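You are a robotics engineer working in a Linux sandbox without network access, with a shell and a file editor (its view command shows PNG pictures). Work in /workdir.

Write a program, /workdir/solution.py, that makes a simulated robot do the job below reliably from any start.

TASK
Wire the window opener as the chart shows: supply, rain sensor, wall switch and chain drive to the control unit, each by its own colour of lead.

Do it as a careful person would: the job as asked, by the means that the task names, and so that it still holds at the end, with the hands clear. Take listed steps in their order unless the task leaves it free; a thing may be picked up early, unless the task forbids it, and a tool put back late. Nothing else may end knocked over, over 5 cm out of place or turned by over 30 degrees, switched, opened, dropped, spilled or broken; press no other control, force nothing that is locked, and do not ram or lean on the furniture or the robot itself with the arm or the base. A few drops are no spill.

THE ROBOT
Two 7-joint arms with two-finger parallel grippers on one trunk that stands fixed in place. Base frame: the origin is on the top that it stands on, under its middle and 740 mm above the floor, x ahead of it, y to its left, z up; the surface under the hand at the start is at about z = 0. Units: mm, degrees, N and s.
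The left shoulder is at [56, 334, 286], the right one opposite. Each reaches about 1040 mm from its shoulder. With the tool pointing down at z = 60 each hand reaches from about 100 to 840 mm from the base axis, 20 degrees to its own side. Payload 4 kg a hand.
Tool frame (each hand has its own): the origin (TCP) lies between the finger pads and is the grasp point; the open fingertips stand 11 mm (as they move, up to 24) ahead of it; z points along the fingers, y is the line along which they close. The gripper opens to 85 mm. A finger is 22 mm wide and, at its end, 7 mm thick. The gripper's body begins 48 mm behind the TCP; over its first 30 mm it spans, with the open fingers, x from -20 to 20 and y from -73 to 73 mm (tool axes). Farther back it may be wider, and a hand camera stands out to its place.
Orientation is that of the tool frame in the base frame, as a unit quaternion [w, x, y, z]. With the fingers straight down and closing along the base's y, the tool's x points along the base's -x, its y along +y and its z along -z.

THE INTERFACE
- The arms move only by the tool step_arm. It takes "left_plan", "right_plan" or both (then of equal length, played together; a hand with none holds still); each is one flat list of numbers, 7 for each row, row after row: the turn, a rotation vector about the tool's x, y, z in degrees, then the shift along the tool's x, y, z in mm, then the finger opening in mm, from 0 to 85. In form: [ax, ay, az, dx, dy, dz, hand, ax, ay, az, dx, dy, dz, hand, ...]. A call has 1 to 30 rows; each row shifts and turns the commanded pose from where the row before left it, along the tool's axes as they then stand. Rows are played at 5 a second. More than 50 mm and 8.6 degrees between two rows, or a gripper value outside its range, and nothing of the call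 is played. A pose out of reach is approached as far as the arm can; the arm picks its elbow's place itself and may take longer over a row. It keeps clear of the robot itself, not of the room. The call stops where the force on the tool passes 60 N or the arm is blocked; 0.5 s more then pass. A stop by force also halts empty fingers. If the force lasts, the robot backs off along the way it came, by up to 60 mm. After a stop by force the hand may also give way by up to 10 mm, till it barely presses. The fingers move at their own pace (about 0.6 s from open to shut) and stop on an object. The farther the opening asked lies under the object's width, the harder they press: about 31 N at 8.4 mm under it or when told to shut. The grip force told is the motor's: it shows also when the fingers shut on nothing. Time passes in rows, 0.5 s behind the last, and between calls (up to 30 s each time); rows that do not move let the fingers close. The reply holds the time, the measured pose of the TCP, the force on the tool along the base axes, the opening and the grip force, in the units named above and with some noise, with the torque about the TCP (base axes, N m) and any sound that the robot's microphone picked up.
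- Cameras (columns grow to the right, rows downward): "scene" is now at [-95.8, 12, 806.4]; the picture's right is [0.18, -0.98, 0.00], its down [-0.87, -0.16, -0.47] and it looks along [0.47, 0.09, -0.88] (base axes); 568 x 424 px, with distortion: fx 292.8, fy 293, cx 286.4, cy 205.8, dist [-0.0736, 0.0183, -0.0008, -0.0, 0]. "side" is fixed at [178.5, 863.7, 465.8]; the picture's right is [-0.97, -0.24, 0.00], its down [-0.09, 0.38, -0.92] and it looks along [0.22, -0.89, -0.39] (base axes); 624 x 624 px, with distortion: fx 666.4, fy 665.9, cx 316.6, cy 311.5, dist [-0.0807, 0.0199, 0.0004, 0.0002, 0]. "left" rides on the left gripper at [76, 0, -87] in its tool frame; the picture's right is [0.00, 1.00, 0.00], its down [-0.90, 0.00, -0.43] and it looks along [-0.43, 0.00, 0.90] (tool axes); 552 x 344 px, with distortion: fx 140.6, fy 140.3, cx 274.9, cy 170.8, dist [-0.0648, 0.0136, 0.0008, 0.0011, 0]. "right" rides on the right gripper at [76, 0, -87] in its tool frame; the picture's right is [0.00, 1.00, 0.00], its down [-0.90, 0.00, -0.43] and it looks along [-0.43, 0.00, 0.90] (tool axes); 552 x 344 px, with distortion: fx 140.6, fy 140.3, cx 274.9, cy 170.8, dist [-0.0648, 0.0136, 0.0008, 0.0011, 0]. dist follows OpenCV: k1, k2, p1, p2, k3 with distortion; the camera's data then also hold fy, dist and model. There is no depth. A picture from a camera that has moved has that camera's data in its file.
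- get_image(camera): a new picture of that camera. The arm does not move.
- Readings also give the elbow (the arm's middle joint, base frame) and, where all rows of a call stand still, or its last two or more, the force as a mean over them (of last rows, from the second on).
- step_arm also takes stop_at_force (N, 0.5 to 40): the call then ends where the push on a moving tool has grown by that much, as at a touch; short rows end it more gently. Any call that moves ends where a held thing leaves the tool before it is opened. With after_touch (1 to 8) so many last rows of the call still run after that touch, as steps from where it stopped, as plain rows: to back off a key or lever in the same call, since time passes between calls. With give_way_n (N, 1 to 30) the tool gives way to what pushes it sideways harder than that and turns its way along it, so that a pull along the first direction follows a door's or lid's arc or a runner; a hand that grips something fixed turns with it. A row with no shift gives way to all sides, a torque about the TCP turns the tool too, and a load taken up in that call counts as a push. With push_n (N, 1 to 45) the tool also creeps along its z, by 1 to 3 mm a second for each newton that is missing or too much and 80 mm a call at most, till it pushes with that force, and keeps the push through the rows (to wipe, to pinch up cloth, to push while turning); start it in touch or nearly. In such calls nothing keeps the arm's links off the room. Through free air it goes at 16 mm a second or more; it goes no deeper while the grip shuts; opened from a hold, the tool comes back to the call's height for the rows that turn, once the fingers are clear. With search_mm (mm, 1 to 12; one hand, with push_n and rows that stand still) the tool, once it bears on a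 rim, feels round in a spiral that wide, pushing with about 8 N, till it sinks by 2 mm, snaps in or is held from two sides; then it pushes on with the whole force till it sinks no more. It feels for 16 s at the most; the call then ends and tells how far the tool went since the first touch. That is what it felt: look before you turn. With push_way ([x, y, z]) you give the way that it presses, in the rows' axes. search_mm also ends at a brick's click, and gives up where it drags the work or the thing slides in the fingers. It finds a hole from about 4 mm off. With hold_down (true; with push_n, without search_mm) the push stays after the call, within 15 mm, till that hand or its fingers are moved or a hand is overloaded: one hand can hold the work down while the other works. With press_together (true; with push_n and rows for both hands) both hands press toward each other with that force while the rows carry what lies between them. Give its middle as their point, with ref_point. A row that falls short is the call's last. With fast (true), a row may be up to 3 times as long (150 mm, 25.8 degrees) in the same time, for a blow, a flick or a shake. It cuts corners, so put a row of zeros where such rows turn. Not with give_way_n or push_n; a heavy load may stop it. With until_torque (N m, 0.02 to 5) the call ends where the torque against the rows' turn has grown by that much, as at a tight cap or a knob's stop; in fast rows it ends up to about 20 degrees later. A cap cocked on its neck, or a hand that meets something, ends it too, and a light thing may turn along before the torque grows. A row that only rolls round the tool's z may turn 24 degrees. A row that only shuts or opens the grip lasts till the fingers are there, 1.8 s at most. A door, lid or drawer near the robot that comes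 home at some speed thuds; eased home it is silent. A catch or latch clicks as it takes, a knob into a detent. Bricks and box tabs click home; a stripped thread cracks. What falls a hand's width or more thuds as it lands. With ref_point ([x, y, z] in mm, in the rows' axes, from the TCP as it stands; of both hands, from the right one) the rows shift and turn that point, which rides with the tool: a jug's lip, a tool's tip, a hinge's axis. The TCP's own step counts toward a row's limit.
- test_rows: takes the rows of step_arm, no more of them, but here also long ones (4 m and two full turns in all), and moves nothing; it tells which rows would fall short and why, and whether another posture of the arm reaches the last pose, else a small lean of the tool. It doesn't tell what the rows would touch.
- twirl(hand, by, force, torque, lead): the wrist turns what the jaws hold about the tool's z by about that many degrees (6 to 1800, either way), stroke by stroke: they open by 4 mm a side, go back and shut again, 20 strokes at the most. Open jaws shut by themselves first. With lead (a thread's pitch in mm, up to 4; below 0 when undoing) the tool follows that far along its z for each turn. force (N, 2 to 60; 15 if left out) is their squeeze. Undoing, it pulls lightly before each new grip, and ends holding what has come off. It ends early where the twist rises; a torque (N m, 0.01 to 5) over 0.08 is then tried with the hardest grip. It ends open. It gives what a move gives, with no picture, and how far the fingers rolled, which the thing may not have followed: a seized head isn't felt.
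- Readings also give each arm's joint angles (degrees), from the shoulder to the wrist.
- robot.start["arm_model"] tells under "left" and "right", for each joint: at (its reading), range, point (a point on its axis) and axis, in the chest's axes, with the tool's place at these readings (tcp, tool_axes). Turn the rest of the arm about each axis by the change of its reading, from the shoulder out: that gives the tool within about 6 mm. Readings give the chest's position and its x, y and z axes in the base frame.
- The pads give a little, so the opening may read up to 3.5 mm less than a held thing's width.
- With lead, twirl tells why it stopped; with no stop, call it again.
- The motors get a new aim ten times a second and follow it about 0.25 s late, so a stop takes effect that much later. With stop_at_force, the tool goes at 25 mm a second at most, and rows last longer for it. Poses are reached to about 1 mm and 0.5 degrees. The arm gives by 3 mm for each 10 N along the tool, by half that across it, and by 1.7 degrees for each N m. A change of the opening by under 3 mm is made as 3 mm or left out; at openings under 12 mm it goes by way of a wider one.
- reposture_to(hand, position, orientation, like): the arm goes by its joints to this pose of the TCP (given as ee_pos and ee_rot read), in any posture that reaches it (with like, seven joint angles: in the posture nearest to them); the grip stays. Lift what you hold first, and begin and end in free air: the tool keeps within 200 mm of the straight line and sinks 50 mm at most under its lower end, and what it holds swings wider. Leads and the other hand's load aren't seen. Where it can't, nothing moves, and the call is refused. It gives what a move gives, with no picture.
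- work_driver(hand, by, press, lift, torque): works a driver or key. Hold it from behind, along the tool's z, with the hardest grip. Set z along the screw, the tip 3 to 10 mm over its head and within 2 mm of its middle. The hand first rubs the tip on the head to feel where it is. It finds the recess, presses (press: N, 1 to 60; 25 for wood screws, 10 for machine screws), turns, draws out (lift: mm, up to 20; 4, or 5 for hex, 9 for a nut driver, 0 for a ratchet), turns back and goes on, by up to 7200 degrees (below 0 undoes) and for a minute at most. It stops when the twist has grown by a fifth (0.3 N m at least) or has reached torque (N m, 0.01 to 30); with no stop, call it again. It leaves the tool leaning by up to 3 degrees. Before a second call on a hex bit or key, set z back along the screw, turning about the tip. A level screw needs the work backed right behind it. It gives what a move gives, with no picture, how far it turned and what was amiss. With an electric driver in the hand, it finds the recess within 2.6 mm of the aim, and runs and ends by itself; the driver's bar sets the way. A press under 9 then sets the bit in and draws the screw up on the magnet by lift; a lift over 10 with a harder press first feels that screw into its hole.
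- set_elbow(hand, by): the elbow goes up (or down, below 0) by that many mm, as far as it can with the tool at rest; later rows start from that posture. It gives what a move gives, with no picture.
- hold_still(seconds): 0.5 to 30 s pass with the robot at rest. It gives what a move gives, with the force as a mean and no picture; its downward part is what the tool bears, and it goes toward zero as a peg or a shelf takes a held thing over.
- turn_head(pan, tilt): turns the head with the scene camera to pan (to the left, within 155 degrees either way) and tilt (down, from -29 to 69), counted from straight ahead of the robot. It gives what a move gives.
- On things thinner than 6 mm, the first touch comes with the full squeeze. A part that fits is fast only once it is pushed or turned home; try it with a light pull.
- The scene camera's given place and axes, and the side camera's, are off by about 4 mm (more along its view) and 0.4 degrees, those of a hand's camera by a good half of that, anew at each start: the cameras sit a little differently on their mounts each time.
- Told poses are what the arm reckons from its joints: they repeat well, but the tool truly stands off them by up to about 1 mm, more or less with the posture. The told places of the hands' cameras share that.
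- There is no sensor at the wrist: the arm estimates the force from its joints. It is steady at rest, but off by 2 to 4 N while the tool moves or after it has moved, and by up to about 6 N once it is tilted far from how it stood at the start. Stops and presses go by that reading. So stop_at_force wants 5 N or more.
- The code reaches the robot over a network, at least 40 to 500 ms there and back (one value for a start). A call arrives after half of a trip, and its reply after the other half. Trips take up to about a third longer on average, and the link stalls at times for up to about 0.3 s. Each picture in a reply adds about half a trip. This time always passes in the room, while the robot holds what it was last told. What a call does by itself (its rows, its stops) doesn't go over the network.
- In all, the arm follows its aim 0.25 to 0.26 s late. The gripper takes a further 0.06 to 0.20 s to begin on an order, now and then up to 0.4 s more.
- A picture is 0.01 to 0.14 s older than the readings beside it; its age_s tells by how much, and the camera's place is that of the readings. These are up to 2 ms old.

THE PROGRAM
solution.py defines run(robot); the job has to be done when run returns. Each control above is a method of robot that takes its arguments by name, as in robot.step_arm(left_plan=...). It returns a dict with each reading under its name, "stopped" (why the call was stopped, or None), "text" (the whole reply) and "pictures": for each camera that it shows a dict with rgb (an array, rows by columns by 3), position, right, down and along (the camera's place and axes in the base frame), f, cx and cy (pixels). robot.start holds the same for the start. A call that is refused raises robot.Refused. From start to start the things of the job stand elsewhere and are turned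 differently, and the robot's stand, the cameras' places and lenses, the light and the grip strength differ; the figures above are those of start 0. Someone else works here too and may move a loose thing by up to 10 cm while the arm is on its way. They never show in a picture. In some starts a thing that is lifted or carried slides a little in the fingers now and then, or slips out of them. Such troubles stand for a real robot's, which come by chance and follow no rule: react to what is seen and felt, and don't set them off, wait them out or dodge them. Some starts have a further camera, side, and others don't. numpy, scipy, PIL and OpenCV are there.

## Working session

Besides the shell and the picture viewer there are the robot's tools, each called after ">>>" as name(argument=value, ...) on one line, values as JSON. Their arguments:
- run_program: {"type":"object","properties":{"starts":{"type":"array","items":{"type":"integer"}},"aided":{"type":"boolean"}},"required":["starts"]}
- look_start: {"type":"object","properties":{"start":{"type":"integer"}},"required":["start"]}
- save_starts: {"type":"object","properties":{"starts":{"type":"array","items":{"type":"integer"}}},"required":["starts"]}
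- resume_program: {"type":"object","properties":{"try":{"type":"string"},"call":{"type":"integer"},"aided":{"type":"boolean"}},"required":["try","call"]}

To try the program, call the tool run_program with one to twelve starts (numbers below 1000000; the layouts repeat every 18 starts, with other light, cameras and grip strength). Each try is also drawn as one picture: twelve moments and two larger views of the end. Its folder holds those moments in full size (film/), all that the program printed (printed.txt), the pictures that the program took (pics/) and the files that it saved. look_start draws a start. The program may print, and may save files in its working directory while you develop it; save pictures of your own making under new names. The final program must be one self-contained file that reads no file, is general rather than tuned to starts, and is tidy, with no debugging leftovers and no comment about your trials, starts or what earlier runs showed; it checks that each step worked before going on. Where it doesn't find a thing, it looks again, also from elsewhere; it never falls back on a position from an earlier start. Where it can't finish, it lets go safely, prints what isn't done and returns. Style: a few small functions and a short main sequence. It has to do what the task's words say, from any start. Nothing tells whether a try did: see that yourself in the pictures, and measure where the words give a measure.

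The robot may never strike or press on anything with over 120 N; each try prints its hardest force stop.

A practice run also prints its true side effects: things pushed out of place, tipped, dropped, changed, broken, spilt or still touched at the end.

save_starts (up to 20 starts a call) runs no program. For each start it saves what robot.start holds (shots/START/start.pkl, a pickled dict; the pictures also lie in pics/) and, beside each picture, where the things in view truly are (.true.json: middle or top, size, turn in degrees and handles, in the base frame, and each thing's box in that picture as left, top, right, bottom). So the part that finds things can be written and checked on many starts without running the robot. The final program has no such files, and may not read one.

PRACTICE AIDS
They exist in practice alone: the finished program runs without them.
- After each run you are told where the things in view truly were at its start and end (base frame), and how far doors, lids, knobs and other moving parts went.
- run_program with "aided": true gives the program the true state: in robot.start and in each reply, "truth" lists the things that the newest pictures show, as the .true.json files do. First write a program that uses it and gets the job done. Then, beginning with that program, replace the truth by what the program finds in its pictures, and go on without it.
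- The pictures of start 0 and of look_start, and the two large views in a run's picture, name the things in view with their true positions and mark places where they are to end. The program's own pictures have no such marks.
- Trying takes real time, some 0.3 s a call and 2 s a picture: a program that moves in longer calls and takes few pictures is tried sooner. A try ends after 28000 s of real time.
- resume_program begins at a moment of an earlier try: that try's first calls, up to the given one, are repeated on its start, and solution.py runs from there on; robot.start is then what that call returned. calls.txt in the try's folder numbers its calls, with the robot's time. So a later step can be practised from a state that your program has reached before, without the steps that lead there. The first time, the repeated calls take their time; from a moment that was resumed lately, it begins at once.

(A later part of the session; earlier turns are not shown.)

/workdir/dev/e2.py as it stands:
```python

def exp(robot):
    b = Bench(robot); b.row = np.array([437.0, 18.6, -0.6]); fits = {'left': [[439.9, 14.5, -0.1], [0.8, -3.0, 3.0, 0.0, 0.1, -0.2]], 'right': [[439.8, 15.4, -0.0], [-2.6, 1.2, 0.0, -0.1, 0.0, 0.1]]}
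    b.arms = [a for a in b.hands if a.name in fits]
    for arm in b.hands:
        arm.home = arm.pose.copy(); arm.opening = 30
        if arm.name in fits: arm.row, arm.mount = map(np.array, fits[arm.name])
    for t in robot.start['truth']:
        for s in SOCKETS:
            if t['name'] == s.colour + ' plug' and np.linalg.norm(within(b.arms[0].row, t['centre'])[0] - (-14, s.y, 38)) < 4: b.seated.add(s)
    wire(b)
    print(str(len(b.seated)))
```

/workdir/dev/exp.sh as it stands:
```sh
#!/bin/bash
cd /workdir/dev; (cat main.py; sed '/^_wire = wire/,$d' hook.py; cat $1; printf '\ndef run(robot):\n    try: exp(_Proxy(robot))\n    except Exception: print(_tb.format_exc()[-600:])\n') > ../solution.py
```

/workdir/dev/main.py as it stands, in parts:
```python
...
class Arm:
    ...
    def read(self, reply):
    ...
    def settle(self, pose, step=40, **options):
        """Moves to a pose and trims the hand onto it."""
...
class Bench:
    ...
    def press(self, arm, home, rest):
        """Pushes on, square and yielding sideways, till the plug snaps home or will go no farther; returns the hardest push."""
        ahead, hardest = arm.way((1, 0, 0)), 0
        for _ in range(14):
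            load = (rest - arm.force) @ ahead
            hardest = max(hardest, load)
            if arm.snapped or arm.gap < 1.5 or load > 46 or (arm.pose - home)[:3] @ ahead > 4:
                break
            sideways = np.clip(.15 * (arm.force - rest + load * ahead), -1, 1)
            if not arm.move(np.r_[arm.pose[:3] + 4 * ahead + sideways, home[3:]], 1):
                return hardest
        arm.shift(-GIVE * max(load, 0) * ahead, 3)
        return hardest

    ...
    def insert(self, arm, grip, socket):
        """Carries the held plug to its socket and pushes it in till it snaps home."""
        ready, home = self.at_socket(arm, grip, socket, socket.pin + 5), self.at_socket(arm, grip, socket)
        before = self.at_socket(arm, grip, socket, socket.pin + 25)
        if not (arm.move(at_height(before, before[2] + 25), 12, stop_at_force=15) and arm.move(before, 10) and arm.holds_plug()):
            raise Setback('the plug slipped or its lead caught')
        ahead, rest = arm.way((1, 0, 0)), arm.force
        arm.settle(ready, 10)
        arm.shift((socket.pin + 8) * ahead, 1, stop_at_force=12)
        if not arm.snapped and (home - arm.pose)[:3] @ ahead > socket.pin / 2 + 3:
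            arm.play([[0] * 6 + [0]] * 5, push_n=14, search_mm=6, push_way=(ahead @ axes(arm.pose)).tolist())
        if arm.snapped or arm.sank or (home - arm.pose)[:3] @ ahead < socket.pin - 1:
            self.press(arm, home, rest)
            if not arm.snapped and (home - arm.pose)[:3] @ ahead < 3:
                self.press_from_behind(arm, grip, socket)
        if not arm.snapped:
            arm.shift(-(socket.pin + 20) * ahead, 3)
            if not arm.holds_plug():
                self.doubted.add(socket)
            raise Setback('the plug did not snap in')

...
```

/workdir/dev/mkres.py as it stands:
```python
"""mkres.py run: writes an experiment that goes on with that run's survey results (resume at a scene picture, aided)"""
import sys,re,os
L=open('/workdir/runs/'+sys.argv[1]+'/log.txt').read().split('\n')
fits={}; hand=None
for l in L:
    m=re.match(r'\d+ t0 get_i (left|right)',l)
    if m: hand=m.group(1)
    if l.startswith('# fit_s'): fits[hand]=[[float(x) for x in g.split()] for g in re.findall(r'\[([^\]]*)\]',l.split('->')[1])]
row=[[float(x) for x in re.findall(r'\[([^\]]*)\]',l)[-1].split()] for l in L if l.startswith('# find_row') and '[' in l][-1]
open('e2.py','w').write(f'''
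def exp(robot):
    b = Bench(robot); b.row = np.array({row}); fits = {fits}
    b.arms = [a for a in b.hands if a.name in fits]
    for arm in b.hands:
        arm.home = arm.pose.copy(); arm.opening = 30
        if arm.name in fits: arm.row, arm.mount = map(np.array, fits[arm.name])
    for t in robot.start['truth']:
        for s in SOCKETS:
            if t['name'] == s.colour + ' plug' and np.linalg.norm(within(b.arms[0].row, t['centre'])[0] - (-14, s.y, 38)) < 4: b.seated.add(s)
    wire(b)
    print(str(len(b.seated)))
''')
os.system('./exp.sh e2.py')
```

>>> run_program(starts=[100,101,102,103,104,105,106,107,108,109,110,111], aided=true)

```text
start 100: the program ran to its end; ended at 622 s after 287 calls; force stops 0; side effects: none; picture: runs/024_start100/film.png
truly, at the start (base frame, mm): red lead middle [139.0, 119.0, 3.0]; red plug middle [166.0, -11.0, 8.0], turned -60.0 degrees; red plug middle [210.0, 7.0, 8.0], turned 100.0 degrees; blue lead middle [384.0, 229.0, 3.0]; blue plug middle [341.0, 101.0, 8.0], turned -81.0 degrees; blue plug middle [388.0, 94.0, 8.0], turned -108.0 degrees; yellow lead middle [324.0, -133.0, 3.0]; yellow plug middle [320.0, 4.0, 8.0], turned -98.0 degrees; yellow plug middle [366.0, -8.0, 8.0], turned 82.0 degrees; black lead middle [274.0, -275.0, 3.0]; black plug middle [229.0, -150.0, 8.0], turned -101.0 degrees; black plug middle [277.0, -142.0, 8.0], turned -77.0 degrees
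truly, at the end (base frame, mm): red lead middle [337.0, 159.0, 35.0]; red plug middle [424.0, 86.0, 39.0], turned -4.0 degrees; red plug middle [425.0, 300.0, 38.0], turned -90.0 degrees; blue lead middle [309.0, 112.0, 19.0]; blue plug middle [427.0, 185.0, 38.0], turned -178.0 degrees; blue plug middle [427.0, 39.0, 38.0], turned 144.0 degrees; yellow lead middle [319.0, -128.0, 19.0]; yellow plug middle [427.0, -9.0, 38.0], turned 74.0 degrees; yellow plug middle [427.0, -150.0, 38.0], turned -48.0 degrees; black lead middle [304.0, -155.0, 17.0]; black plug middle [425.0, -57.0, 38.0], turned -10.0 degrees; black plug middle [425.0, -255.0, 38.0], turned 36.0 degrees

start 101: the program ran to its end; ended at 664 s after 279 calls; force stops 0; side effects: none; picture: runs/024_start101/film.png
truly, at the start (base frame, mm): red lead middle [232.0, 215.0, 4.0]; red plug middle [172.0, 95.0, 8.0], turned -32.0 degrees; red plug middle [218.0, 84.0, 8.0], turned -83.0 degrees; blue lead middle [277.0, 216.0, 4.0]; blue plug middle [333.0, 90.0, 8.0], turned -138.0 degrees; blue plug middle [372.0, 124.0, 8.0], turned -154.0 degrees; yellow lead middle [380.0, -176.0, 3.0]; yellow plug middle [310.0, -63.0, 8.0], turned -62.0 degrees; yellow plug middle [353.0, -42.0, 8.0], turned -22.0 degrees; black lead middle [242.0, -120.0, 3.0]; black plug middle [161.0, -14.0, 8.0], turned 55.0 degrees; black plug middle [204.0, 7.0, 8.0], turned -77.0 degrees
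truly, at the end (base frame, mm): red lead middle [305.0, 193.0, 17.0]; red plug middle [424.0, 87.0, 37.0], turned 174.0 degrees; red plug middle [424.0, 300.0, 37.0], turned -97.0 degrees; blue lead middle [299.0, 118.0, 16.0]; blue plug middle [427.0, 39.0, 37.0], turned 178.0 degrees; blue plug middle [427.0, 185.0, 38.0], turned 153.0 degrees; yellow lead middle [299.0, -88.0, 18.0]; yellow plug middle [427.0, -9.0, 38.0], turned 63.0 degrees; yellow plug middle [427.0, -150.0, 38.0], turned 60.0 degrees; black lead middle [303.0, -157.0, 18.0]; black plug middle [425.0, -57.0, 38.0], turned 39.0 degrees; black plug middle [424.0, -255.0, 38.0], turned -4.0 degrees

start 102: the program ran to its end; ended at 607 s after 267 calls; force stops 0; side effects: none; picture: runs/024_start102/film.png
truly, at the start (base frame, mm): red lead middle [240.0, 154.0, 3.0]; red plug middle [196.0, 29.0, 8.0], turned -102.0 degrees; red plug middle [243.0, 21.0, 8.0], turned -97.0 degrees; blue lead middle [363.0, 180.0, 3.0]; blue plug middle [319.0, 52.0, 8.0], turned -81.0 degrees; blue plug middle [366.0, 44.0, 8.0], turned -108.0 degrees; yellow lead middle [359.0, -211.0, 3.0]; yellow plug middle [305.0, -87.0, 8.0], turned -77.0 degrees; yellow plug middle [352.0, -76.0, 8.0], turned -72.0 degrees; black lead middle [239.0, -201.0, 3.0]; black plug middle [196.0, -76.0, 8.0], turned -102.0 degrees; black plug middle [243.0, -68.0, 8.0], turned -78.0 degrees
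truly, at the end (base frame, mm): red lead middle [308.0, 201.0, 18.0]; red plug middle [425.0, 87.0, 38.0], turned 148.0 degrees; red plug middle [425.0, 300.0, 38.0], turned -93.0 degrees; blue lead middle [299.0, 115.0, 17.0]; blue plug middle [427.0, 39.0, 38.0], turned -160.0 degrees; blue plug middle [427.0, 185.0, 38.0], turned 125.0 degrees; yellow lead middle [316.0, -92.0, 18.0]; yellow plug middle [427.0, -150.0, 38.0], turned 42.0 degrees; yellow plug middle [426.0, -9.0, 38.0], turned 28.0 degrees; black lead middle [303.0, -156.0, 18.0]; black plug middle [425.0, -57.0, 38.0], turned 19.0 degrees; black plug middle [424.0, -255.0, 38.0], turned 4.0 degrees

start 103: the program ran to its end; ended at 667 s after 291 calls; force stops 0; side effects: none; picture: runs/024_start103/film.png
truly, at the start (base frame, mm): red lead middle [254.0, 167.0, 3.0]; red plug middle [196.0, 47.0, 8.0], turned 154.0 degrees; red plug middle [242.0, 36.0, 8.0], turned -166.0 degrees; blue lead middle [265.0, 253.0, 4.0]; blue plug middle [291.0, 121.0, 8.0], turned -62.0 degrees; blue plug middle [337.0, 138.0, 8.0], turned 58.0 degrees; yellow lead middle [400.0, -269.0, 3.0]; yellow plug middle [337.0, -157.0, 8.0], turned -67.0 degrees; yellow plug middle [378.0, -132.0, 8.0], turned 28.0 degrees; black lead middle [258.0, -277.0, 3.0]; black plug middle [231.0, -147.0, 8.0], turned -109.0 degrees; black plug middle [279.0, -146.0, 8.0], turned -86.0 degrees
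truly, at the end (base frame, mm): red lead middle [308.0, 202.0, 16.0]; red plug middle [425.0, 87.0, 38.0], turned -145.0 degrees; red plug middle [424.0, 300.0, 38.0], turned -95.0 degrees; blue lead middle [333.0, 150.0, 20.0]; blue plug middle [427.0, 185.0, 38.0], turned -169.0 degrees; blue plug middle [427.0, 39.0, 38.0], turned 113.0 degrees; yellow lead middle [385.0, -160.0, 34.0]; yellow plug middle [426.0, -150.0, 38.0], turned 72.0 degrees; yellow plug middle [427.0, -10.0, 38.0], turned 87.0 degrees; black lead middle [303.0, -155.0, 17.0]; black plug middle [424.0, -57.0, 38.0], turned -85.0 degrees; black plug middle [424.0, -255.0, 37.0], turned 5.0 degrees
yellow lead: the plug did not snap in

start 104: the program ran to its end; ended at 743 s after 334 calls; force stops 0; side effects: none; picture: runs/024_start104/film.png
truly, at the start (base frame, mm): red lead middle [229.0, 299.0, 3.0]; red plug middle [233.0, 166.0, 8.0], turned -81.0 degrees; red plug middle [280.0, 177.0, 8.0], turned -76.0 degrees; blue lead middle [349.0, 306.0, 3.0]; blue plug middle [356.0, 171.0, 8.0], turned -59.0 degrees; blue plug middle [402.0, 182.0, 8.0], turned -86.0 degrees; yellow lead middle [359.0, -277.0, 3.0]; yellow plug middle [361.0, -142.0, 8.0], turned -101.0 degrees; yellow plug middle [408.0, -151.0, 8.0], turned -96.0 degrees; black lead middle [258.0, -156.0, 3.0]; black plug middle [225.0, -27.0, 8.0], turned -107.0 degrees; black plug middle [273.0, -24.0, 8.0], turned -83.0 degrees
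truly, at the end (base frame, mm): red lead middle [306.0, 194.0, 15.0]; red plug middle [424.0, 87.0, 37.0], turned -166.0 degrees; red plug middle [425.0, 300.0, 38.0], turned 151.0 degrees; blue lead middle [319.0, 114.0, 16.0]; blue plug middle [427.0, 185.0, 38.0], turned 174.0 degrees; blue plug middle [425.0, 39.0, 38.0], turned 115.0 degrees; yellow lead middle [344.0, -110.0, 17.0]; yellow plug middle [427.0, -150.0, 38.0], turned 121.0 degrees; yellow plug middle [427.0, -9.0, 38.0], turned 78.0 degrees; black lead middle [304.0, -157.0, 18.0]; black plug middle [425.0, -57.0, 38.0], turned 46.0 degrees; black plug middle [425.0, -255.0, 38.0], turned 27.0 degrees
blue lead: the fingers came down on something
blue lead: the hand did not get to its pose

start 105: the program ran to its end; ended at 616 s after 275 calls; force stops 0; side effects: none; picture: runs/024_start105/film.png
truly, at the start (base frame, mm): red lead middle [188.0, 260.0, 3.0]; red plug middle [167.0, 129.0, 8.0], turned -92.0 degrees; red plug middle [215.0, 130.0, 8.0], turned -87.0 degrees; blue lead middle [321.0, 279.0, 3.0]; blue plug middle [346.0, 146.0, 8.0], turned -52.0 degrees; blue plug middle [391.0, 163.0, 8.0], turned -79.0 degrees; yellow lead middle [364.0, -263.0, 3.0]; yellow plug middle [355.0, -128.0, 8.0], turned -100.0 degrees; yellow plug middle [403.0, -133.0, 8.0], turned -92.0 degrees; black lead middle [304.0, -56.0, 3.0]; black plug middle [242.0, 56.0, 8.0], turned -79.0 degrees; black plug middle [284.0, 79.0, 8.0], turned 104.0 degrees
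truly, at the end (base frame, mm): red lead middle [339.0, 204.0, 36.0]; red plug middle [424.0, 137.0, 39.0], turned -7.0 degrees; red plug middle [425.0, 350.0, 38.0], turned -90.0 degrees; blue lead middle [299.0, 164.0, 17.0]; blue plug middle [427.0, 89.0, 38.0], turned -151.0 degrees; blue plug middle [427.0, 235.0, 38.0], turned -149.0 degrees; yellow lead middle [360.0, -83.0, 18.0]; yellow plug middle [427.0, -100.0, 38.0], turned -32.0 degrees; yellow plug middle [426.0, 41.0, 38.0], turned -21.0 degrees; black lead middle [304.0, -100.0, 18.0]; black plug middle [425.0, -7.0, 38.0], turned 60.0 degrees; black plug middle [425.0, -205.0, 38.0], turned 20.0 degrees

start 106: the program ran to its end; ended at 584 s after 252 calls; force stops 0; side effects: none; picture: runs/024_start106/film.png
truly, at the start (base frame, mm): red lead middle [276.0, 210.0, 3.0]; red plug middle [229.0, 86.0, 8.0], turned -103.0 degrees; red plug middle [276.0, 77.0, 8.0], turned -98.0 degrees; blue lead middle [397.0, 254.0, 3.0]; blue plug middle [334.0, 141.0, 8.0], turned -106.0 degrees; blue plug middle [376.0, 118.0, 8.0], turned 178.0 degrees; yellow lead middle [313.0, -194.0, 3.0]; yellow plug middle [347.0, -61.0, 8.0], turned -64.0 degrees; yellow plug middle [389.0, -84.0, 8.0], turned -157.0 degrees; black lead middle [284.0, -279.0, 4.0]; black plug middle [202.0, -166.0, 8.0], turned 129.0 degrees; black plug middle [256.0, -155.0, 8.0], turned -59.0 degrees
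truly, at the end (base frame, mm): red lead middle [305.0, 195.0, 17.0]; red plug middle [424.0, 87.0, 38.0], turned -96.0 degrees; red plug middle [424.0, 300.0, 38.0], turned -94.0 degrees; blue lead middle [319.0, 136.0, 19.0]; blue plug middle [427.0, 185.0, 38.0], turned 150.0 degrees; blue plug middle [427.0, 39.0, 38.0], turned 96.0 degrees; yellow lead middle [299.0, -77.0, 15.0]; yellow plug middle [426.0, -9.0, 38.0], turned -17.0 degrees; yellow plug middle [427.0, -150.0, 38.0], turned -31.0 degrees; black lead middle [376.0, -175.0, 23.0]; black plug middle [424.0, -255.0, 38.0], turned 109.0 degrees; black plug middle [424.0, -57.0, 38.0], turned 179.0 degrees

start 107: the program ran to its end; ended at 646 s after 260 calls; force stops 0; side effects: none; picture: runs/024_start107/film.png
truly, at the start (base frame, mm): red lead middle [239.0, 297.0, 3.0]; red plug middle [200.0, 170.0, 8.0], turned -99.0 degrees; red plug middle [248.0, 165.0, 8.0], turned -95.0 degrees; blue lead middle [310.0, 250.0, 3.0]; blue plug middle [302.0, 115.0, 8.0], turned -66.0 degrees; blue plug middle [349.0, 120.0, 8.0], turned -93.0 degrees; yellow lead middle [282.0, -147.0, 3.0]; yellow plug middle [300.0, -13.0, 8.0], turned -108.0 degrees; yellow plug middle [346.0, -28.0, 8.0], turned -103.0 degrees; black lead middle [216.0, -40.0, 3.0]; black plug middle [189.0, 90.0, 8.0], turned 93.0 degrees; black plug middle [237.0, 91.0, 8.0], turned 90.0 degrees; tape roll middle [670.0, -420.0, 20.0], turned -90.0 degrees
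truly, at the end (base frame, mm): red lead middle [306.0, 294.0, 17.0]; red plug middle [425.0, 187.0, 38.0], turned -110.0 degrees; red plug middle [425.0, 400.0, 38.0], turned -90.0 degrees; blue lead middle [299.0, 215.0, 18.0]; blue plug middle [427.0, 139.0, 38.0], turned 20.0 degrees; blue plug middle [427.0, 285.0, 38.0], turned -92.0 degrees; yellow lead middle [316.0, 8.0, 17.0]; yellow plug middle [427.0, -50.0, 38.0], turned 15.0 degrees; yellow plug middle [426.0, 91.0, 38.0], turned -58.0 degrees; black lead middle [304.0, -57.0, 18.0]; black plug middle [425.0, 43.0, 38.0], turned 22.0 degrees; black plug middle [425.0, -155.0, 38.0], turned 42.0 degrees

start 108: the program ran to its end; ended at 716 s after 302 calls; force stops 0; side effects: none; picture: runs/024_start108/film.png
truly, at the start (base frame, mm): red lead middle [286.0, 201.0, 3.0]; red plug middle [210.0, 95.0, 8.0], turned 67.0 degrees; red plug middle [251.0, 71.0, 8.0], turned 65.0 degrees; blue lead middle [382.0, 362.0, 3.0]; blue plug middle [359.0, 228.0, 8.0], turned -72.0 degrees; blue plug middle [407.0, 229.0, 8.0], turned -99.0 degrees; yellow lead middle [399.0, -51.0, 3.0]; yellow plug middle [334.0, 60.0, 8.0], turned -76.0 degrees; yellow plug middle [375.0, 85.0, 8.0], turned 30.0 degrees; black lead middle [187.0, -174.0, 3.0]; black plug middle [176.0, -41.0, 8.0], turned -116.0 degrees; black plug middle [223.0, -46.0, 8.0], turned -93.0 degrees
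truly, at the end (base frame, mm): red lead middle [306.0, 238.0, 17.0]; red plug middle [424.0, 137.0, 38.0], turned 177.0 degrees; red plug middle [425.0, 350.0, 38.0], turned 93.0 degrees; blue lead middle [311.0, 171.0, 20.0]; blue plug middle [427.0, 235.0, 38.0], turned -180.0 degrees; blue plug middle [427.0, 89.0, 38.0], turned 92.0 degrees; yellow lead middle [366.0, -85.0, 17.0]; yellow plug middle [427.0, -100.0, 38.0], turned -68.0 degrees; yellow plug middle [427.0, 41.0, 38.0], turned 87.0 degrees; black lead middle [304.0, -107.0, 18.0]; black plug middle [425.0, -7.0, 38.0], turned -81.0 degrees; black plug middle [424.0, -205.0, 38.0], turned -22.0 degrees

start 109: the program ran to its end; ended at 578 s after 260 calls; force stops 0; side effects: none; picture: runs/024_start109/film.png
truly, at the start (base frame, mm): red lead middle [204.0, 280.0, 3.0]; red plug middle [188.0, 148.0, 8.0], turned -90.0 degrees; red plug middle [236.0, 151.0, 8.0], turned -85.0 degrees; blue lead middle [365.0, 247.0, 3.0]; blue plug middle [351.0, 113.0, 8.0], turned 45.0 degrees; blue plug middle [399.0, 116.0, 8.0], turned -95.0 degrees; yellow lead middle [307.0, -92.0, 3.0]; yellow plug middle [305.0, 46.0, 8.0], turned -167.0 degrees; yellow plug middle [351.0, 31.0, 8.0], turned -94.0 degrees; black lead middle [243.0, -167.0, 3.0]; black plug middle [232.0, -35.0, 8.0], turned -116.0 degrees; black plug middle [279.0, -39.0, 8.0], turned -91.0 degrees
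truly, at the end (base frame, mm): red lead middle [316.0, 307.0, 16.0]; red plug middle [425.0, 187.0, 38.0], turned -91.0 degrees; red plug middle [425.0, 400.0, 38.0], turned -90.0 degrees; blue lead middle [369.0, 251.0, 15.0]; blue plug middle [426.0, 139.0, 38.0], turned 138.0 degrees; blue plug middle [427.0, 285.0, 38.0], turned -90.0 degrees; yellow lead middle [323.0, -33.0, 19.0]; yellow plug middle [427.0, 91.0, 38.0], turned -37.0 degrees; yellow plug middle [427.0, -50.0, 38.0], turned 54.0 degrees; black lead middle [304.0, -55.0, 16.0]; black plug middle [425.0, 43.0, 38.0], turned 2.0 degrees; black plug middle [424.0, -155.0, 38.0], turned 10.0 degrees

start 110: the program ran to its end; ended at 591 s after 272 calls; force stops 0; side effects: none; picture: runs/024_start110/film.png
truly, at the start (base frame, mm): red lead middle [210.0, 164.0, 3.0]; red plug middle [235.0, 33.0, 8.0], turned -72.0 degrees; red plug middle [279.0, 51.0, 8.0], turned -67.0 degrees; blue lead middle [375.0, 249.0, 3.0]; blue plug middle [336.0, 119.0, 8.0], turned -79.0 degrees; blue plug middle [384.0, 114.0, 8.0], turned -106.0 degrees; yellow lead middle [354.0, -184.0, 3.0]; yellow plug middle [321.0, -53.0, 8.0], turned -87.0 degrees; yellow plug middle [369.0, -49.0, 8.0], turned -82.0 degrees; black lead middle [207.0, -292.0, 3.0]; black plug middle [216.0, -159.0, 8.0], turned -125.0 degrees; black plug middle [263.0, -171.0, 8.0], turned -101.0 degrees
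truly, at the end (base frame, mm): red lead middle [307.0, 200.0, 16.0]; red plug middle [425.0, 87.0, 38.0], turned 150.0 degrees; red plug middle [424.0, 300.0, 37.0], turned -98.0 degrees; blue lead middle [328.0, 147.0, 19.0]; blue plug middle [427.0, 185.0, 38.0], turned 164.0 degrees; blue plug middle [426.0, 39.0, 38.0], turned -123.0 degrees; yellow lead middle [319.0, -129.0, 18.0]; yellow plug middle [427.0, -9.0, 38.0], turned -6.0 degrees; yellow plug middle [426.0, -150.0, 38.0], turned 85.0 degrees; black lead middle [304.0, -155.0, 17.0]; black plug middle [425.0, -57.0, 38.0], turned -47.0 degrees; black plug middle [425.0, -255.0, 38.0], turned -2.0 degrees

start 111: the program ran to its end; ended at 695 s after 274 calls; force stops 0; side effects: none; picture: runs/024_start111/film.png
truly, at the start (base frame, mm): red lead middle [232.0, 225.0, 3.0]; red plug middle [176.0, 105.0, 8.0], turned -108.0 degrees; red plug middle [222.0, 92.0, 8.0], turned -103.0 degrees; blue lead middle [342.0, 161.0, 3.0]; blue plug middle [308.0, 30.0, 8.0], turned -77.0 degrees; blue plug middle [356.0, 26.0, 8.0], turned -104.0 degrees; yellow lead middle [397.0, -265.0, 3.0]; yellow plug middle [344.0, -141.0, 8.0], turned -70.0 degrees; yellow plug middle [391.0, -130.0, 8.0], turned 58.0 degrees; black lead middle [316.0, -259.0, 4.0]; black plug middle [228.0, -171.0, 8.0], turned 1.0 degrees; black plug middle [236.0, -149.0, 8.0], turned 45.0 degrees; tape roll middle [670.0, -520.0, 20.0], turned -90.0 degrees
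truly, at the end (base frame, mm): red lead middle [306.0, 198.0, 16.0]; red plug middle [425.0, 87.0, 38.0], turned -156.0 degrees; red plug middle [425.0, 300.0, 38.0], turned -93.0 degrees; blue lead middle [299.0, 115.0, 17.0]; blue plug middle [427.0, 39.0, 38.0], turned 132.0 degrees; blue plug middle [427.0, 185.0, 38.0], turned 134.0 degrees; yellow lead middle [317.0, -88.0, 16.0]; yellow plug middle [427.0, -150.0, 38.0], turned 32.0 degrees; yellow plug middle [426.0, -9.0, 38.0], turned 87.0 degrees; black lead middle [376.0, -169.0, 18.0]; black plug middle [425.0, -255.0, 38.0], turned -16.0 degrees; black plug middle [425.0, -57.0, 38.0], turned 57.0 degrees
```

```bash
cd /workdir/dev; python3 sm.py '024_start104' '024_start103' '024_start108' | cut -c1-220; grep "get_i scene red" ../runs/024_start104/log.txt | cut -c1-200; sed -n '/^8[0-9] t0 get_i scene/,/^18[0-9] t0 get_i scene/p' ../runs/024_start104/log.txt | grep -v '^# plugs\|get_i [lr]' | cut -c1-190 | head -120
```

```text
== 024_start104
     ([439. 15.5 0.1],[1.4 1.5 -0.9 -0.2 -0. -0.2],16)
     ([440.6 15. -0.1],[2.6 1.3 2.6 0.1 -0.2 -0.1],16)
  53 supply r [-159  161  -76] -4,0,r0,t12,o24 in[ 3  1 19] mv2 g15.2/14.7 F11 q1.25 snap press
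  77 POWER  r [-206  151  -78] -4,180,r0,t-12,o24 in[-2 -1 19] mv2 g14.7/14.7 F17 q1.25 snap press
 104 RAIN   r [-37 170 -76] -4,0,r16,t12,o24 in[ 8  2 26] mv2 g15.2/14.7 F4 q1.31 search snap press
 128 rain s l [-52  54  -5] -8,0,r0,t12,o24 q1.25 <blue lead: the fingers came down on something>
 140 rain s l [-50  50  -4] -8,0,r0,t12,o24 in[24 -1 26] mv14 g15.2/14.7 F25 q1.28 sweep-20 lay <blue lead: the hand did not get to its pose>
 168 rain s l [-77 142  28] -4,0,r0,t12,o24 in[ 4  0 27] mv8 g15.2/14.7 F21 q1.29 snap press
 196 SWITCH l [ -33 -167   80] -8,0,r-16,t12,o24 in[ 9  0 27] mv1 g15.2/14.7 F14 q1.26 search snap press
 221 wall s r [-68  -8  44] -4,0,r0,t12,o24 in[38 -1 26] mv10 g3.7/3.7 F2 q1.22 sweep-52 lay
 239 wall s r [-71  58  49] -4,0,r0,t12,o24 in[ 5 -1 19] mv2 g14.7/14.7 F32 q1.23 search snap press
 269 chain  r [-166  -39   94] -4,0,r0,t12,o24 in[ 3 -1 27] mv8 g15.2/14.7 F11 q1.19 q1.18 q0.92 snap press
 301 MOTOR  r [-213  -46   83] -4,0,r0,t12,o24 in[ 3  0 27] mv8 g14.7/14.7 F21 q1.13 q1.13 snap press
 334  
== 024_start103
     ([439.2 15.6 0.1],[1.2 1. -0.9 0.2 -0. -0.1],16)
     ([439.8 14.6 -0. ],[1.5 -2.3 0.8 -0. 0.1 -0. ],15)
  53 supply l [-197   20 -104] -4,0,r0,t12,o24 in[ 3 -1 20] mv1 g14.9/14.9 F15 q1.22 snap press
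  78 POWER  r [-235   72  -87] -4,180,r0,t-12,o24 in[-3  0 20] mv1 g14.9/14.9 F16 q1.37 snap press
 103 RAIN   l [-102  125  -72] -4,0,r0,t12,o24 in[ 6 -1 20] mv1 g14.9/14.9 F12 q1.24 snap press
 126 rain s l [-148   30  -54] -4,0,r0,t12,o24 in[ 6 -1 20] mv1 g15.2/14.9 F19 q1.25 snap press
 151 SWITCH r [ -61 -149  121] -4,0,r-8,t12,o24 in[ 6 -1 24] mv1 g15.5/15.2 F17 q1.33 snap press
 179 wall s r [-194  -27  123] -4,0,r0,t12,o24 in[ 6  0 20] mv2 g15.2/14.9 F27 q1.28 ! in row 5 (right): the arm was blocked press lay <yellow lead: the plug did not snap in>
 214 wall s r [-101 -132  -13] -4,0,r0,t12,o24 in[ 3  0 27] mv1 g15.2/14.9 F11 q1.31 snap press
 241 chain  r [-160 -160   90] -8,0,r0,t0,o24 in[ 4  0 20] mv1 g14.9/14.9 F20 q1.31 sweep12 snap press
 269 MOTOR  l [-217 -169   90] -4,180,r0,t-12,o24 in[-2  0 19] mv1 g14.9/14.9 F11 q1.25 snap press
 291  
== 024_start108
     ([439.6 65.5 -0. ],[-0.2 1.2 2.7 -0.1 -0. -0. ],17)
     ([439.3 64.8 0.1],[0.5 -1.6 -1.1 0.2 -0. -0.2],17)
  53 supply l [-189    6 -121] -4,0,r0,t12,o24 in[ 5  0 21] mv1 g15.2/14.8 F11 q1.27 snap press
  81 POWER  r [-215   90  -86] -4,180,r0,t-12,o24 in[-3  0 19] mv1 g15.2/15.2 F9 q1.35 snap press
 102 RAIN   r [-33 165 -90] -4,180,r-20,t-12,o24 in[-5 -1 28] mv2 g16.4/15.6 F23 q1.36 search snap press
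 131 rain s l [-90  13 -29] -4,0,r0,t12,o24 in[24 -4 24] mv0 g18.8/18.8 F3 q1.28 sweep-36 lay
 149 rain s l [-97 -66 -43] -4,0,r0,t12,o24 q1.26 sweep-28 lay
 167 rain s l [-133 -127  -68] -4,0,r0,t12,o24 in[ 5  0 22] mv1 g14.8/14.8 F13 q1.29 sweep-20 snap press
 197 SWITCH r [-47 -67 104] 0,0,r-16,t12,o24 in[ 3  0 26] mv1 g16.0/15.6 F15 q1.29 snap press
 226 wall s r [-188 -117  134] -4,0,r0,t12,o24 in[ 5  0 22] mv1 g14.8/15.2 F14 q1.26 snap press
 252 chain  r [-216 -110   84] 0,0,r0,t12,o24 in[ 0  1 19] mv1 g14.8/15.2 F10 q1.32 snap press
 273 MOTOR  l [-263 -115   82] -4,180,r0,t-12,o24 in[-10   0  30] mv9 g15.2/15.2 F6 q1.14 q0.83 snap press
 302  
8 t0 get_i scene red[233, 166, 8] red[280, 177, 8] blu[356, 171, 8] blu[402, 182, 8] yel[361, -142, 8] yel[408, -151, 8] bla[225, -27, 8] bla[273, -24, 8]
53 t0 get_i scene red[233, 166, 8] red[280, 177, 8] blu[356, 171, 8] blu[402, 182, 8] yel[361, -142, 8] yel[408, -151, 8] bla[225, -27, 8] bla[273, -24, 8]
77 t0 get_i scene red[233, 166, 8] red[425, 300, 38] blu[356, 171, 8] blu[402, 182, 8] yel[361, -142, 8] yel[408, -151, 8] bla[225, -27, 8] bla[273, -24, 8]
104 t0 get_i scene red[425, 87, 38] red[425, 300, 38] blu[356, 171, 8] blu[402, 182, 8] yel[361, -142, 8] yel[408, -151, 8] bla[225, -27, 8] bla[273, -24, 8]
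128 t0 get_i scene red[425, 87, 38] red[425, 300, 38] blu[390, 68, 8] blu[426, 39, 38] yel[361, -142, 8] yel[408, -151, 8] bla[225, -27, 8] bla[273, -24, 8]
140 t0 get_i scene red[424, 87, 37] red[425, 300, 38] blu[392, 64, 8] blu[426, 39, 38] yel[361, -142, 8] yel[408, -151, 8] bla[225, -27, 8] bla[273, -24, 8]
168 t0 get_i scene red[424, 87, 37] red[425, 300, 38] blu[364, 158, 8] blu[425, 39, 38] yel[361, -142, 8] yel[408, -151, 8] bla[225, -27, 8] bla[273, -24, 8]
196 t0 get_i scene red[424, 87, 37] red[425, 300, 38] blu[427, 185, 38] blu[425, 39, 38] yel[361, -142, 8] yel[408, -151, 8] bla[225, -27, 8] bla[273, -24, 8]
221 t0 get_i scene red[424, 87, 37] red[425, 300, 38] blu[427, 185, 38] blu[425, 39, 38] yel[373, 7, 8] yel[427, -9, 38] bla[225, -27, 8] bla[273, -24, 8]
239 t0 get_i scene red[424, 87, 37] red[425, 300, 38] blu[427, 185, 38] blu[426, 39, 37] yel[370, 74, 9] yel[427, -9, 38] bla[225, -27, 8] bla[273, -24, 8]
269 t0 get_i scene red[424, 87, 37] red[425, 300, 38] blu[427, 185, 38] blu[425, 39, 38] yel[427, -150, 38] yel[427, -9, 38] bla[225, -27, 8] bla[273, -24, 8]
301 t0 get_i scene red[424, 87, 37] red[425, 300, 38] blu[427, 185, 38] blu[425, 39, 38] yel[427, -150, 38] yel[427, -9, 38] bla[225, -31, 8] bla[425, -255, 38]
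334 t0 get_i scene red[424, 87, 37] red[425, 300, 38] blu[427, 185, 38] blu[425, 39, 38] yel[427, -150, 38] yel[427, -9, 38] bla[425, -57, 38] bla[425, -255, 38]
```

```bash
cd /workdir/dev; sed -n '/^104 t0 get_i scene/,/^168 t0 get_i scene/p' ../runs/024_start104/log.txt | grep -v '^# plugs\|get_i [lr]' | cut -c1-190; sed -n '/^179 t0 get_i scene/,/^214 t0 get_i scene/p' ../runs/024_start103/log.txt | grep -v '^# plugs\|get_i [lr]' | cut -c1-190 | sed -n 16,42p
```

```text
104 t0 get_i scene red[425, 87, 38] red[425, 300, 38] blu[356, 171, 8] blu[402, 182, 8] yel[361, -142, 8] yel[408, -151, 8] bla[225, -27, 8] bla[273, -24, 8]
# open_sockets () -> (rain sensor,RAIN,wall switch,SWITCH,chain drive,MOTOR)
# plan ((left,right),[-37.9 168.4 -72.5],RAIN) -> (right,G(-8,0,r8,t22,o24,d24.2),G(-8,0,r0,t22,o24,d24.2))
# plan ((left,right),[-85.3 157.1 -73.1],RAIN) -> (left,G(-4,0,r0,t12,o24,d19.7),G(-4,0,r0,t12,o24,d19.7))
105 t229 step_ r n16 [331.3 57.3 147.6 0.1 -0.1 0.2] F[1 0 0] g29.7
106 t230 step_ r n1 [331.3 57.3 147.6 0.1 -0.1 0.2] F[1 0 0] g29.7
# clutter 16:0/0 8:0/0 0:0/0 -4:0/0 -8:0/0 -16:0/0 -26:0/0 -38:0/0 -50:0/0
# inspect (right,G(-8,0,r8,t22,o24,d24.2),[-37.9 168.4 -72.5],blue) -> ([-37.1 170.4 -76.2] q1.31,.)
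# plan ((right),[-37.1 170.4 -76.2],RAIN,.) -> (right,G(-4,0,r16,t12,o24,d25.0),G(-4,0,r0,t12,o24,d25.0))
108 t234 step_ r n12 [394.4 192.5 119.2 -76.5 15.6 12.2] F[1 1 0] g23.7
109 t235 step_ r n1 [394.2 192.3 119.6 -76.3 15.8 12.1] F[1 1 0] g23.7
110 t236 step_ r n4 [395.1 193.2 70.6 -76.3 15.8 12.1] F[0 1 0] g23.7
111 t237 step_ r n1 [395.4 193.4 70.6 -76.3 15.8 12.1] F[0 1 0] g23.7
112 t241 step_ r n20 [394.9 193.5 29.9 -76.3 16.2 12. ] F[0 0 3] g23.7 stop_at_force
# entry -4
# straddle (right,G(-4,0,r16,t12,o24,d25.0),[-37.1 170.4 -76.2],-4) -> None
113 t242 step_ r n2 [395. 194.3 32.2 -76.4 16.3 11.8] F[0 1 4] g15.2 in[7.8 1.6 25.8]
114 t245 step_ r n7 [394.5 194.1 85.6 -76.4 16.2 11.9] F[1 0 -2] g15.2 in[7.7 0.9 25.4] stop_at_force
# pick (right,G(-4,0,r16,t12,o24,d25.0),[-37.1 170.4 -76.2],.) -> G(-4,0,r16,t12,o24,d26.3)
115 t252 step_ r n13 [378.4 38.1 88.8 0.1 0.1 12.2] F[-1 1 0] g14.7 in[7.5 0.2 24.9] stop_at_force
116 t253 step_ r n3 [378.4 39.5 63.4 0.1 -0. 11.8] F[0 2 0] g14.7 in[7.5 -0.5 25.5]
117 t254 step_ r n2 [398.1 38.4 62.5 -0.3 0.1 12. ] F[0 0 -1] g14.7 in[7.7 -0.6 25.7]
118 t255 step_ r n1 [397.9 38.5 62.9 -0.3 0.1 12. ] F[0 1 -2] g14.7 in[8. -0.5 25.1]
119 t256 step_ r n1 [398. 39.5 64.1 -0.3 0.1 12. ] F[0 1 -2] g14.7 in[7.9 -0.5 25.3]
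120 t257 step_ r n1 [398.1 39.4 64.1 -0.3 0.1 12. ] F[0 0 -2] g14.7 in[7.8 -0.6 25.3]
121 t259 step_ r n22 [400.4 39.3 63.9 0.3 -0.1 11.6] F[-1 1 -2] g14.7 in[7.7 -0.7 25. ] stop_at_force stopped in row 10 (right): force
122 t263 step_ r n5 [414.2 39.2 62.5 -0.3 -0.9 8.9] F[0 1 -1] g14.7 in[8. -0.2 25. ] push_n,search_mm,push_way the right tool went since the first touch: [13.6, -0.6, -1.0] / heard: snap / s
123 t264 step_ r n1 [414.2 39.2 62.5 -0.3 -0.9 8.9] F[0 1 -1] g14.7 in[8. -0.2 25. ]
# press (right,[417.1 39. 63.7 -0.1 0. 12. ],[-0.4 1.8 0.2]) -> 0
# insert (right,G(-4,0,r0,t12,o24,d26.3),RAIN) -> None
124 t265 step_ r n2 [414.2 39.1 62.5 -0.3 -0.9 8.9] F[0 1 -1] g23.9
125 t267 step_ r n7 [378.4 38.9 63.2 -0.2 -0.9 9.1] F[1 2 0] g23.9 stop_at_force
126 t275 step_ r n24 [378.4 40. 250.5 -0.3 -0.9 8.9] F[0 3 0] g23.9 stop_at_force
127 t278 step_ r n14 [411.4 -477.9 429.7 -22.1 -0.2 -0.2] F[0 2 -1] g29.9 j[-30 10 -9 73 2 97 -1]
128 t0 get_i scene red[425, 87, 38] red[425, 300, 38] blu[390, 68, 8] blu[426, 39, 38] yel[361, -142, 8] yel[408, -151, 8] bla[225, -27, 8] bla[273, -24, 8]
# open_sockets () -> (rain sensor,wall switch,SWITCH,chain drive,MOTOR)
# plan ((left,right),[-49.9 51.2 -1.2],rain sensor) -> (left,G(-8,0,r0,t12,o24,d19.7),G(-8,0,r0,t12,o24,d19.7))
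129 t282 step_ l n13 [354.1 66.4 135.1 -1.2 0. 12.1] F[0 0 0] g29.9
130 t283 step_ l n1 [354.3 66.7 135.4 -1.2 0. 12.2] F[0 0 0] g29.9
# clutter 16:11/15 8:15/15 0:16/15 -4:16/15 -8:15/9 -16:15/5 -26:16/15 -38:16/16 -50:15/15
# inspect (left,G(-8,0,r0,t12,o24,d19.7),[-49.9 51.2 -1.2],blue) -> ([-52.2 53.5 -5. ] q1.25,.)
# plan ((left),[-52.2 53.5 -5. ],rain sensor,.) -> (left,G(-8,0,r0,t12,o24,d19.7),G(-8,0,r0,t12,o24,d19.7))
132 t285 step_ l n1 [374.9 70.6 119.6 -5.1 -0.1 11.7] F[1 -1 0] g23.9
133 t286 step_ l n1 [375. 70.5 119.8 -5.1 -0.1 11.7] F[1 -1 0] g23.9
134 t287 step_ l n4 [374.5 69.6 65.9 -4.9 0.1 11.9] F[-2 -1 -1] g23.9
135 t288 step_ l n1 [374.6 69.7 67. -4.9 0.1 12.1] F[-2 0 -1] g23.9
136 t291 step_ l n21 [375.2 69.3 51.9 -4.9 0.3 12.6] F[-1 -1 4] g23.9 stop_at_force stopped in row 12 (left): force
137 t292 step_ l n1 [374.6 69.3 52.5 -4.9 0.2 12.5] F[1 -1 2] g23.9
138 t300 step_ l n25 [375.5 70.3 249.5 -4.8 0. 12.1] F[0 0 1] g23.9 stop_at_force
139 t304 step_ l n12 [409.2 476.5 428.9 22. 0.1 0.1] F[1 0 1] g29.9 j[-20 9 3 74 0 97 1]
blue lead: the fingers came down on something
140 t0 get_i scene red[424, 87, 37] red[425, 300, 38] blu[392, 64, 8] blu[426, 39, 38] yel[361, -142, 8] yel[408, -151, 8] bla[225, -27, 8] bla[273, -24, 8]
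# open_sockets () -> (rain sensor,wall switch,SWITCH,chain drive,MOTOR)
# plan ((left,right),[-47. 48. 0.],rain sensor) -> (left,G(-8,0,r0,t32,o24,d23.2),G(-8,0,r24,t32,o24,d23.2))
141 t309 step_ l n13 [356.7 63.5 136.6 -0. -0.2 11.8] F[-1 -1 1] g29.9
142 t311 step_ l n1 [356.7 62.4 136.2 0.1 -0.2 11.8] F[-2 -1 1] g29.9
# clutter 16:15/15 8:15/15 0:15/15 -4:19/19 -8:19/19 -16:19/12 -26:16/15 -38:16/16 -50:15/15
# inspect (left,G(-8,0,r0,t32,o24,d23.2),[-47. 48. 0.],blue) -> ([-49.6 49.9 -4.3] q1.28,.)
# plan ((left),[-49.6 49.9 -4.3],rain sensor,.) -> (left,G(-8,0,r0,t12,o24,d19.7),G(-8,0,r0,t12,o24,d19.7))
144 t313 step_ l n1 [365.2 67. 121. -4.3 -0.1 12. ] F[-1 -1 0] g23.9
145 t313 step_ l n1 [365.2 66.9 121. -4.3 -0.1 12. ] F[-1 -1 0] g23.9
146 t314 step_ l n1 [365.7 67.5 119.7 -4.2 0.2 12.2] F[2 -1 1] g23.9
147 t315 step_ l n1 [365.5 67.1 119.8 -4.3 0.1 12.1] F[1 -1 1] g23.9
148 t316 step_ l n4 [365. 67.3 66.1 -4.1 0.1 12.1] F[0 -3 0] g23.9
149 t317 step_ l n1 [365. 67.4 66.5 -4.3 0.1 12.1] F[0 -3 0] g23.9
150 t322 step_ l n20 [367.2 66.4 30.3 -4. -0.1 12.4] F[2 -1 6] g23.9 stop_at_force
151 t323 step_ l n4 [373.4 66.6 28.9 -4.9 -0.4 11.8] F[-4 0 4] g23.9 stop_at_force
# entry -20
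# straddle (left,G(-8,0,r0,t12,o24,d19.7),[-49.6 49.9 -4.3],-20) -> None
152 t324 step_ l n2 [374.2 64.9 29.5 -5.1 -0.1 11.7] F[-3 -2 6] g15.2 in[24.1 -0.7 25.9]
153 t326 step_ l n7 [344.1 70.2 34.2 -3.9 0.1 12.1] F[1 0 1] g15.2 in[24.1 -0.8 25.8] stop_at_force
154 t329 step_ l n7 [343.5 70.8 88.9 -3.9 0.1 12.1] F[-1 -1 0] g15.2 in[23.8 -0.1 25.4] stop_at_force
# pick (left,G(-8,0,r0,t12,o24,d19.7),[-49.6 49.9 -4.3],.) -> G(-8,0,r0,t12,o24,d22.5)
155 t334 step_ l n10 [373.3 185.7 85.3 0.1 -0.1 12.1] F[0 -2 -2] g15.2 in[23.8 -0.3 25.8] stop_at_force
156 t335 step_ l n3 [373. 185.4 59.9 -0. -0.1 12. ] F[-1 -2 0] g15.2 in[23.2 -0.6 25.3]
157 t336 step_ l n3 [385.2 186. 57.6 -0.2 0.3 11. ] F[-13 -1 1] g15.2 in[23.5 -0. 24.6]
158 t337 step_ l n1 [385.2 186. 57.6 -0.2 0.3 10.9] F[-13 -2 1] g15.2 in[23.6 -0. 24.5]
159 t338 step_ l n1 [385.8 187. 56.9 -0.1 0.4 10.9] F[-25 -1 -2] g14.7 in[23.1 0.1 23.7]
160 t339 step_ l n1 [385.8 187. 56.8 -0.1 0.4 10.9] F[-25 -1 -2] g14.7 in[23.2 0.1 23.6]
161 t340 step_ l n1 [399.3 184.7 61.5 0.3 -0. 12.6] F[-13 0 -2] g15.2 in[9.9 0.8 23.2]
162 t340 step_ l n1 [399.3 184.7 61.5 0.3 -0. 12.6] F[-13 0 -2] g15.2 in[9.9 0.8 23.2]
# free_spot (left,G(-8,0,r0,t12,o24,d22.5),[-47. 48. 0.],[-110 170 0],rain sensor) -> [331.2 155.4 29.5 0.1 0. 12. ]
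163 t344 step_ l n7 [340.8 153.5 72. 0.4 -0.5 13.4] F[0 0 0] g14.7 in[10.1 0.4 23. ] stop_at_force
164 t348 step_ l n15 [331.4 155.1 32.5 -0.3 0.1 11.9] F[-1 0 2] g14.7 in[10. 0.1 23.1] stop_at_force stopped in row 15 (left): force
165 t349 step_ l n2 [331.4 155.2 32.4 -0.3 0.1 11.8] F[-1 0 1] g38.0
166 t358 step_ l n28 [331.6 154.9 249.9 -0.3 0.1 11.9] F[-1 0 0] g38.0 stop_at_force
167 t362 step_ l n10 [407.8 476.1 430.3 22.3 0.1 0. ] F[0 -1 1] g29.9 j[-14 9 11 74 -2 97 3]
blue lead: the hand did not get to its pose
168 t0 get_i scene red[424, 87, 37] red[425, 300, 38] blu[364, 158, 8] blu[425, 39, 38] yel[361, -142, 8] yel[408, -151, 8] bla[225, -27, 8] bla[273, -24, 8]
# entry -4
# straddle (right,G(-4,0,r0,t12,o24,d19.7),[-194.1 -27.3 123.1],-4) -> None
190 t429 step_ r n2 [250.4 -19.1 26.4 122.7 0.1 12.2] F[0 -1 1] g15.2 in[5.6 -0.1 20. ]
191 t432 step_ r n7 [249.7 -18.8 81. 122.7 0.1 12.1] F[2 -2 2] g15.2 in[5.4 -0.6 20.6] stop_at_force
# pick (right,G(-4,0,r0,t12,o24,d19.7),[-194.1 -27.3 123.1],.) -> G(-4,0,r0,t12,o24,d19.3)
192 t440 step_ r n18 [378.8 -150.8 83.1 0.1 -0.1 12.1] F[2 0 2] g15.2 in[6. 0.2 20.8] stop_at_force
193 t441 step_ r n3 [378.8 -150.5 56.5 0.2 -0.1 12.2] F[3 0 3] g15.2 in[5.9 -0.5 21.2]
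194 t442 step_ r n2 [398.9 -150.2 56.4 -0.5 -0.2 12.1] F[0 2 -1] g15.2 in[5.8 -0.3 21.1]
195 t443 step_ r n1 [398.6 -150.2 56.4 -0.4 -0.1 12.1] F[0 2 -1] g15.2 in[6.1 -0.3 21.1]
196 t448 step_ r n23 [410.4 -150.1 56.2 0.1 -0.2 11.5] F[1 1 1] g15.2 in[5.6 -0.2 20.7] stop_at_force stopped in row 23 (right): force
197 t450 step_ r n5 [410.3 -150.1 56. -0.3 0.4 11.9] F[-4 3 1] g15.2 in[5.4 -0. 21.6]
198 t452 step_ r n5 [410.4 -150.1 56.1 -0. -0.1 11.7] F[-11 3 4] g15.2 in[5.5 -0.1 20.7]
199 t453 step_ r n5 [411.3 -149.7 56.2 -0.1 -0.3 11.3] F[-16 1 7] g14.9 in[5.8 0.2 20.7]
200 t455 step_ r n5 [411.8 -150.3 56.3 0.2 -0. 11.3] F[-21 1 6] g14.9 in[6.2 -0.3 20.9]
201 t456 step_ r n5 [411.9 -150.3 56.1 0.1 0.1 11.6] F[-26 3 9] g14.9 in[6.1 -0.2 20.7]
202 t458 step_ r n5 [412.4 -150.2 56.3 0.2 -0.1 11.4] F[-25 3 8] g14.9 in[5.6 -0.2 20.8]
203 t460 step_ r n5 [412.6 -150. 56.3 -0.3 -0.2 11.4] F[-24 3 8] g14.9 in[5.4 -0.1 20.8]
204 t461 step_ r n5 [413. -149.9 56.3 -0.2 0. 11.3] F[-24 4 7] g14.9 in[6. 0.1 20.9]
205 t463 step_ r n5 [413.1 -149.8 56.3 -0.1 -0.2 11.3] F[-24 5 6] g14.9 in[5.9 0.1 20.9]
206 t465 step_ r n5 [413.2 -149.8 56.4 -0.1 0. 11.3] F[1 2 3] g14.9 in[5.8 0.2 20.9] stops so far: 1 / stopped in row 5 (right): the arm was blocked
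# press (right,[417.7 -150.4 56.9 -0. 0. 12. ],[3. -0.2 2.9]) -> 28.8025681091621
207 t468 step_ r n12 [378.7 -150.1 56.4 -0.1 0. 11.4] F[2 1 0] g14.9 in[6.3 -0.1 21. ] stops so far: 1
# free_spot (right,G(-4,0,r0,t12,o24,d19.3),[-195.1 -29.2 122.6],[-110 -165 0],wall switch) -> [321.7 -120.4 26.4 -0. 0. 12. ]
208 t471 step_ r n6 [321.4 -120.7 66.4 -0.1 0. 11.9] F[4 1 1] g14.9 in[6.4 0.3 21.2] stop_at_force stops so far: 1
209 t475 step_ r n14 [322.3 -120.4 28.3 0.2 -0. 12.1] F[3 -1 6] g14.9 in[5.5 -0.4 20.9] stop_at_force stops so far: 1
210 t476 step_ r n2 [321.6 -120.6 26.8 0.2 -0. 12.2] F[2 0 2] g38.1 stops so far: 1
211 t486 step_ r n28 [322.7 -120.5 250.2 0.2 0.1 12.1] F[1 0 1] g37.5 stop_at_force stops so far: 1
```

```bash
cd /workdir/dev; python3 - <<'EOF'
s = open('main.py').read()
def rep(old, new):
    global s
    assert s.count(old) == 1, (s.count(old), old)
    s = s.replace(old, new)
rep("if arm.snapped or arm.gap < 1.5 or load > 46 or", "if load > (10 if arm.snapped else 46) or arm.gap < 1.5 or")
rep("np.clip(.15 * (arm.force - rest + load * ahead), -1, 1)", "np.clip(.35 * (arm.force - rest + load * ahead), -2, 2)")
rep("if not arm.snapped and (home - arm.pose)[:3] @ ahead < 3:", "if not arm.snapped and (home - arm.pose)[:3] @ ahead < socket.pin - 6:")
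rep("arm.settle(ready, 10)", "arm.settle(ready, 10, stop_at_force=10)")
open('main.py', 'w').write(s)
EOF
python3 mkres.py 024_start103
```

```text
(no output)
```

>>> resume_program(try="024_start103", call=179, aided=true)

```text
start 103: the program ran to its end; ended at 739 s after 150 calls; force stops 0; side effects: none; picture: runs/025_start103/film.png
truly, at the start (base frame, mm): red lead middle [254.0, 167.0, 3.0]; red plug middle [196.0, 47.0, 8.0], turned 154.0 degrees; red plug middle [242.0, 36.0, 8.0], turned -166.0 degrees; blue lead middle [265.0, 253.0, 4.0]; blue plug middle [291.0, 121.0, 8.0], turned -62.0 degrees; blue plug middle [337.0, 138.0, 8.0], turned 58.0 degrees; yellow lead middle [400.0, -269.0, 3.0]; yellow plug middle [337.0, -157.0, 8.0], turned -67.0 degrees; yellow plug middle [378.0, -132.0, 8.0], turned 28.0 degrees; black lead middle [258.0, -277.0, 3.0]; black plug middle [231.0, -147.0, 8.0], turned -109.0 degrees; black plug middle [279.0, -146.0, 8.0], turned -86.0 degrees
truly, at the end (base frame, mm): red lead middle [308.0, 202.0, 16.0]; red plug middle [425.0, 87.0, 38.0], turned -145.0 degrees; red plug middle [424.0, 300.0, 38.0], turned -95.0 degrees; blue lead middle [333.0, 150.0, 20.0]; blue plug middle [427.0, 185.0, 38.0], turned -169.0 degrees; blue plug middle [427.0, 39.0, 38.0], turned 113.0 degrees; yellow lead middle [379.0, -156.0, 31.0]; yellow plug middle [427.0, -150.0, 38.0], turned 72.0 degrees; yellow plug middle [427.0, -9.0, 38.0], turned 90.0 degrees; black lead middle [304.0, -155.0, 16.0]; black plug middle [425.0, -57.0, 38.0], turned -2.0 degrees; black plug middle [424.0, -255.0, 37.0], turned -2.0 degrees
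yellow lead: the plug did not snap in
black lead: the plug did not snap in
8
```

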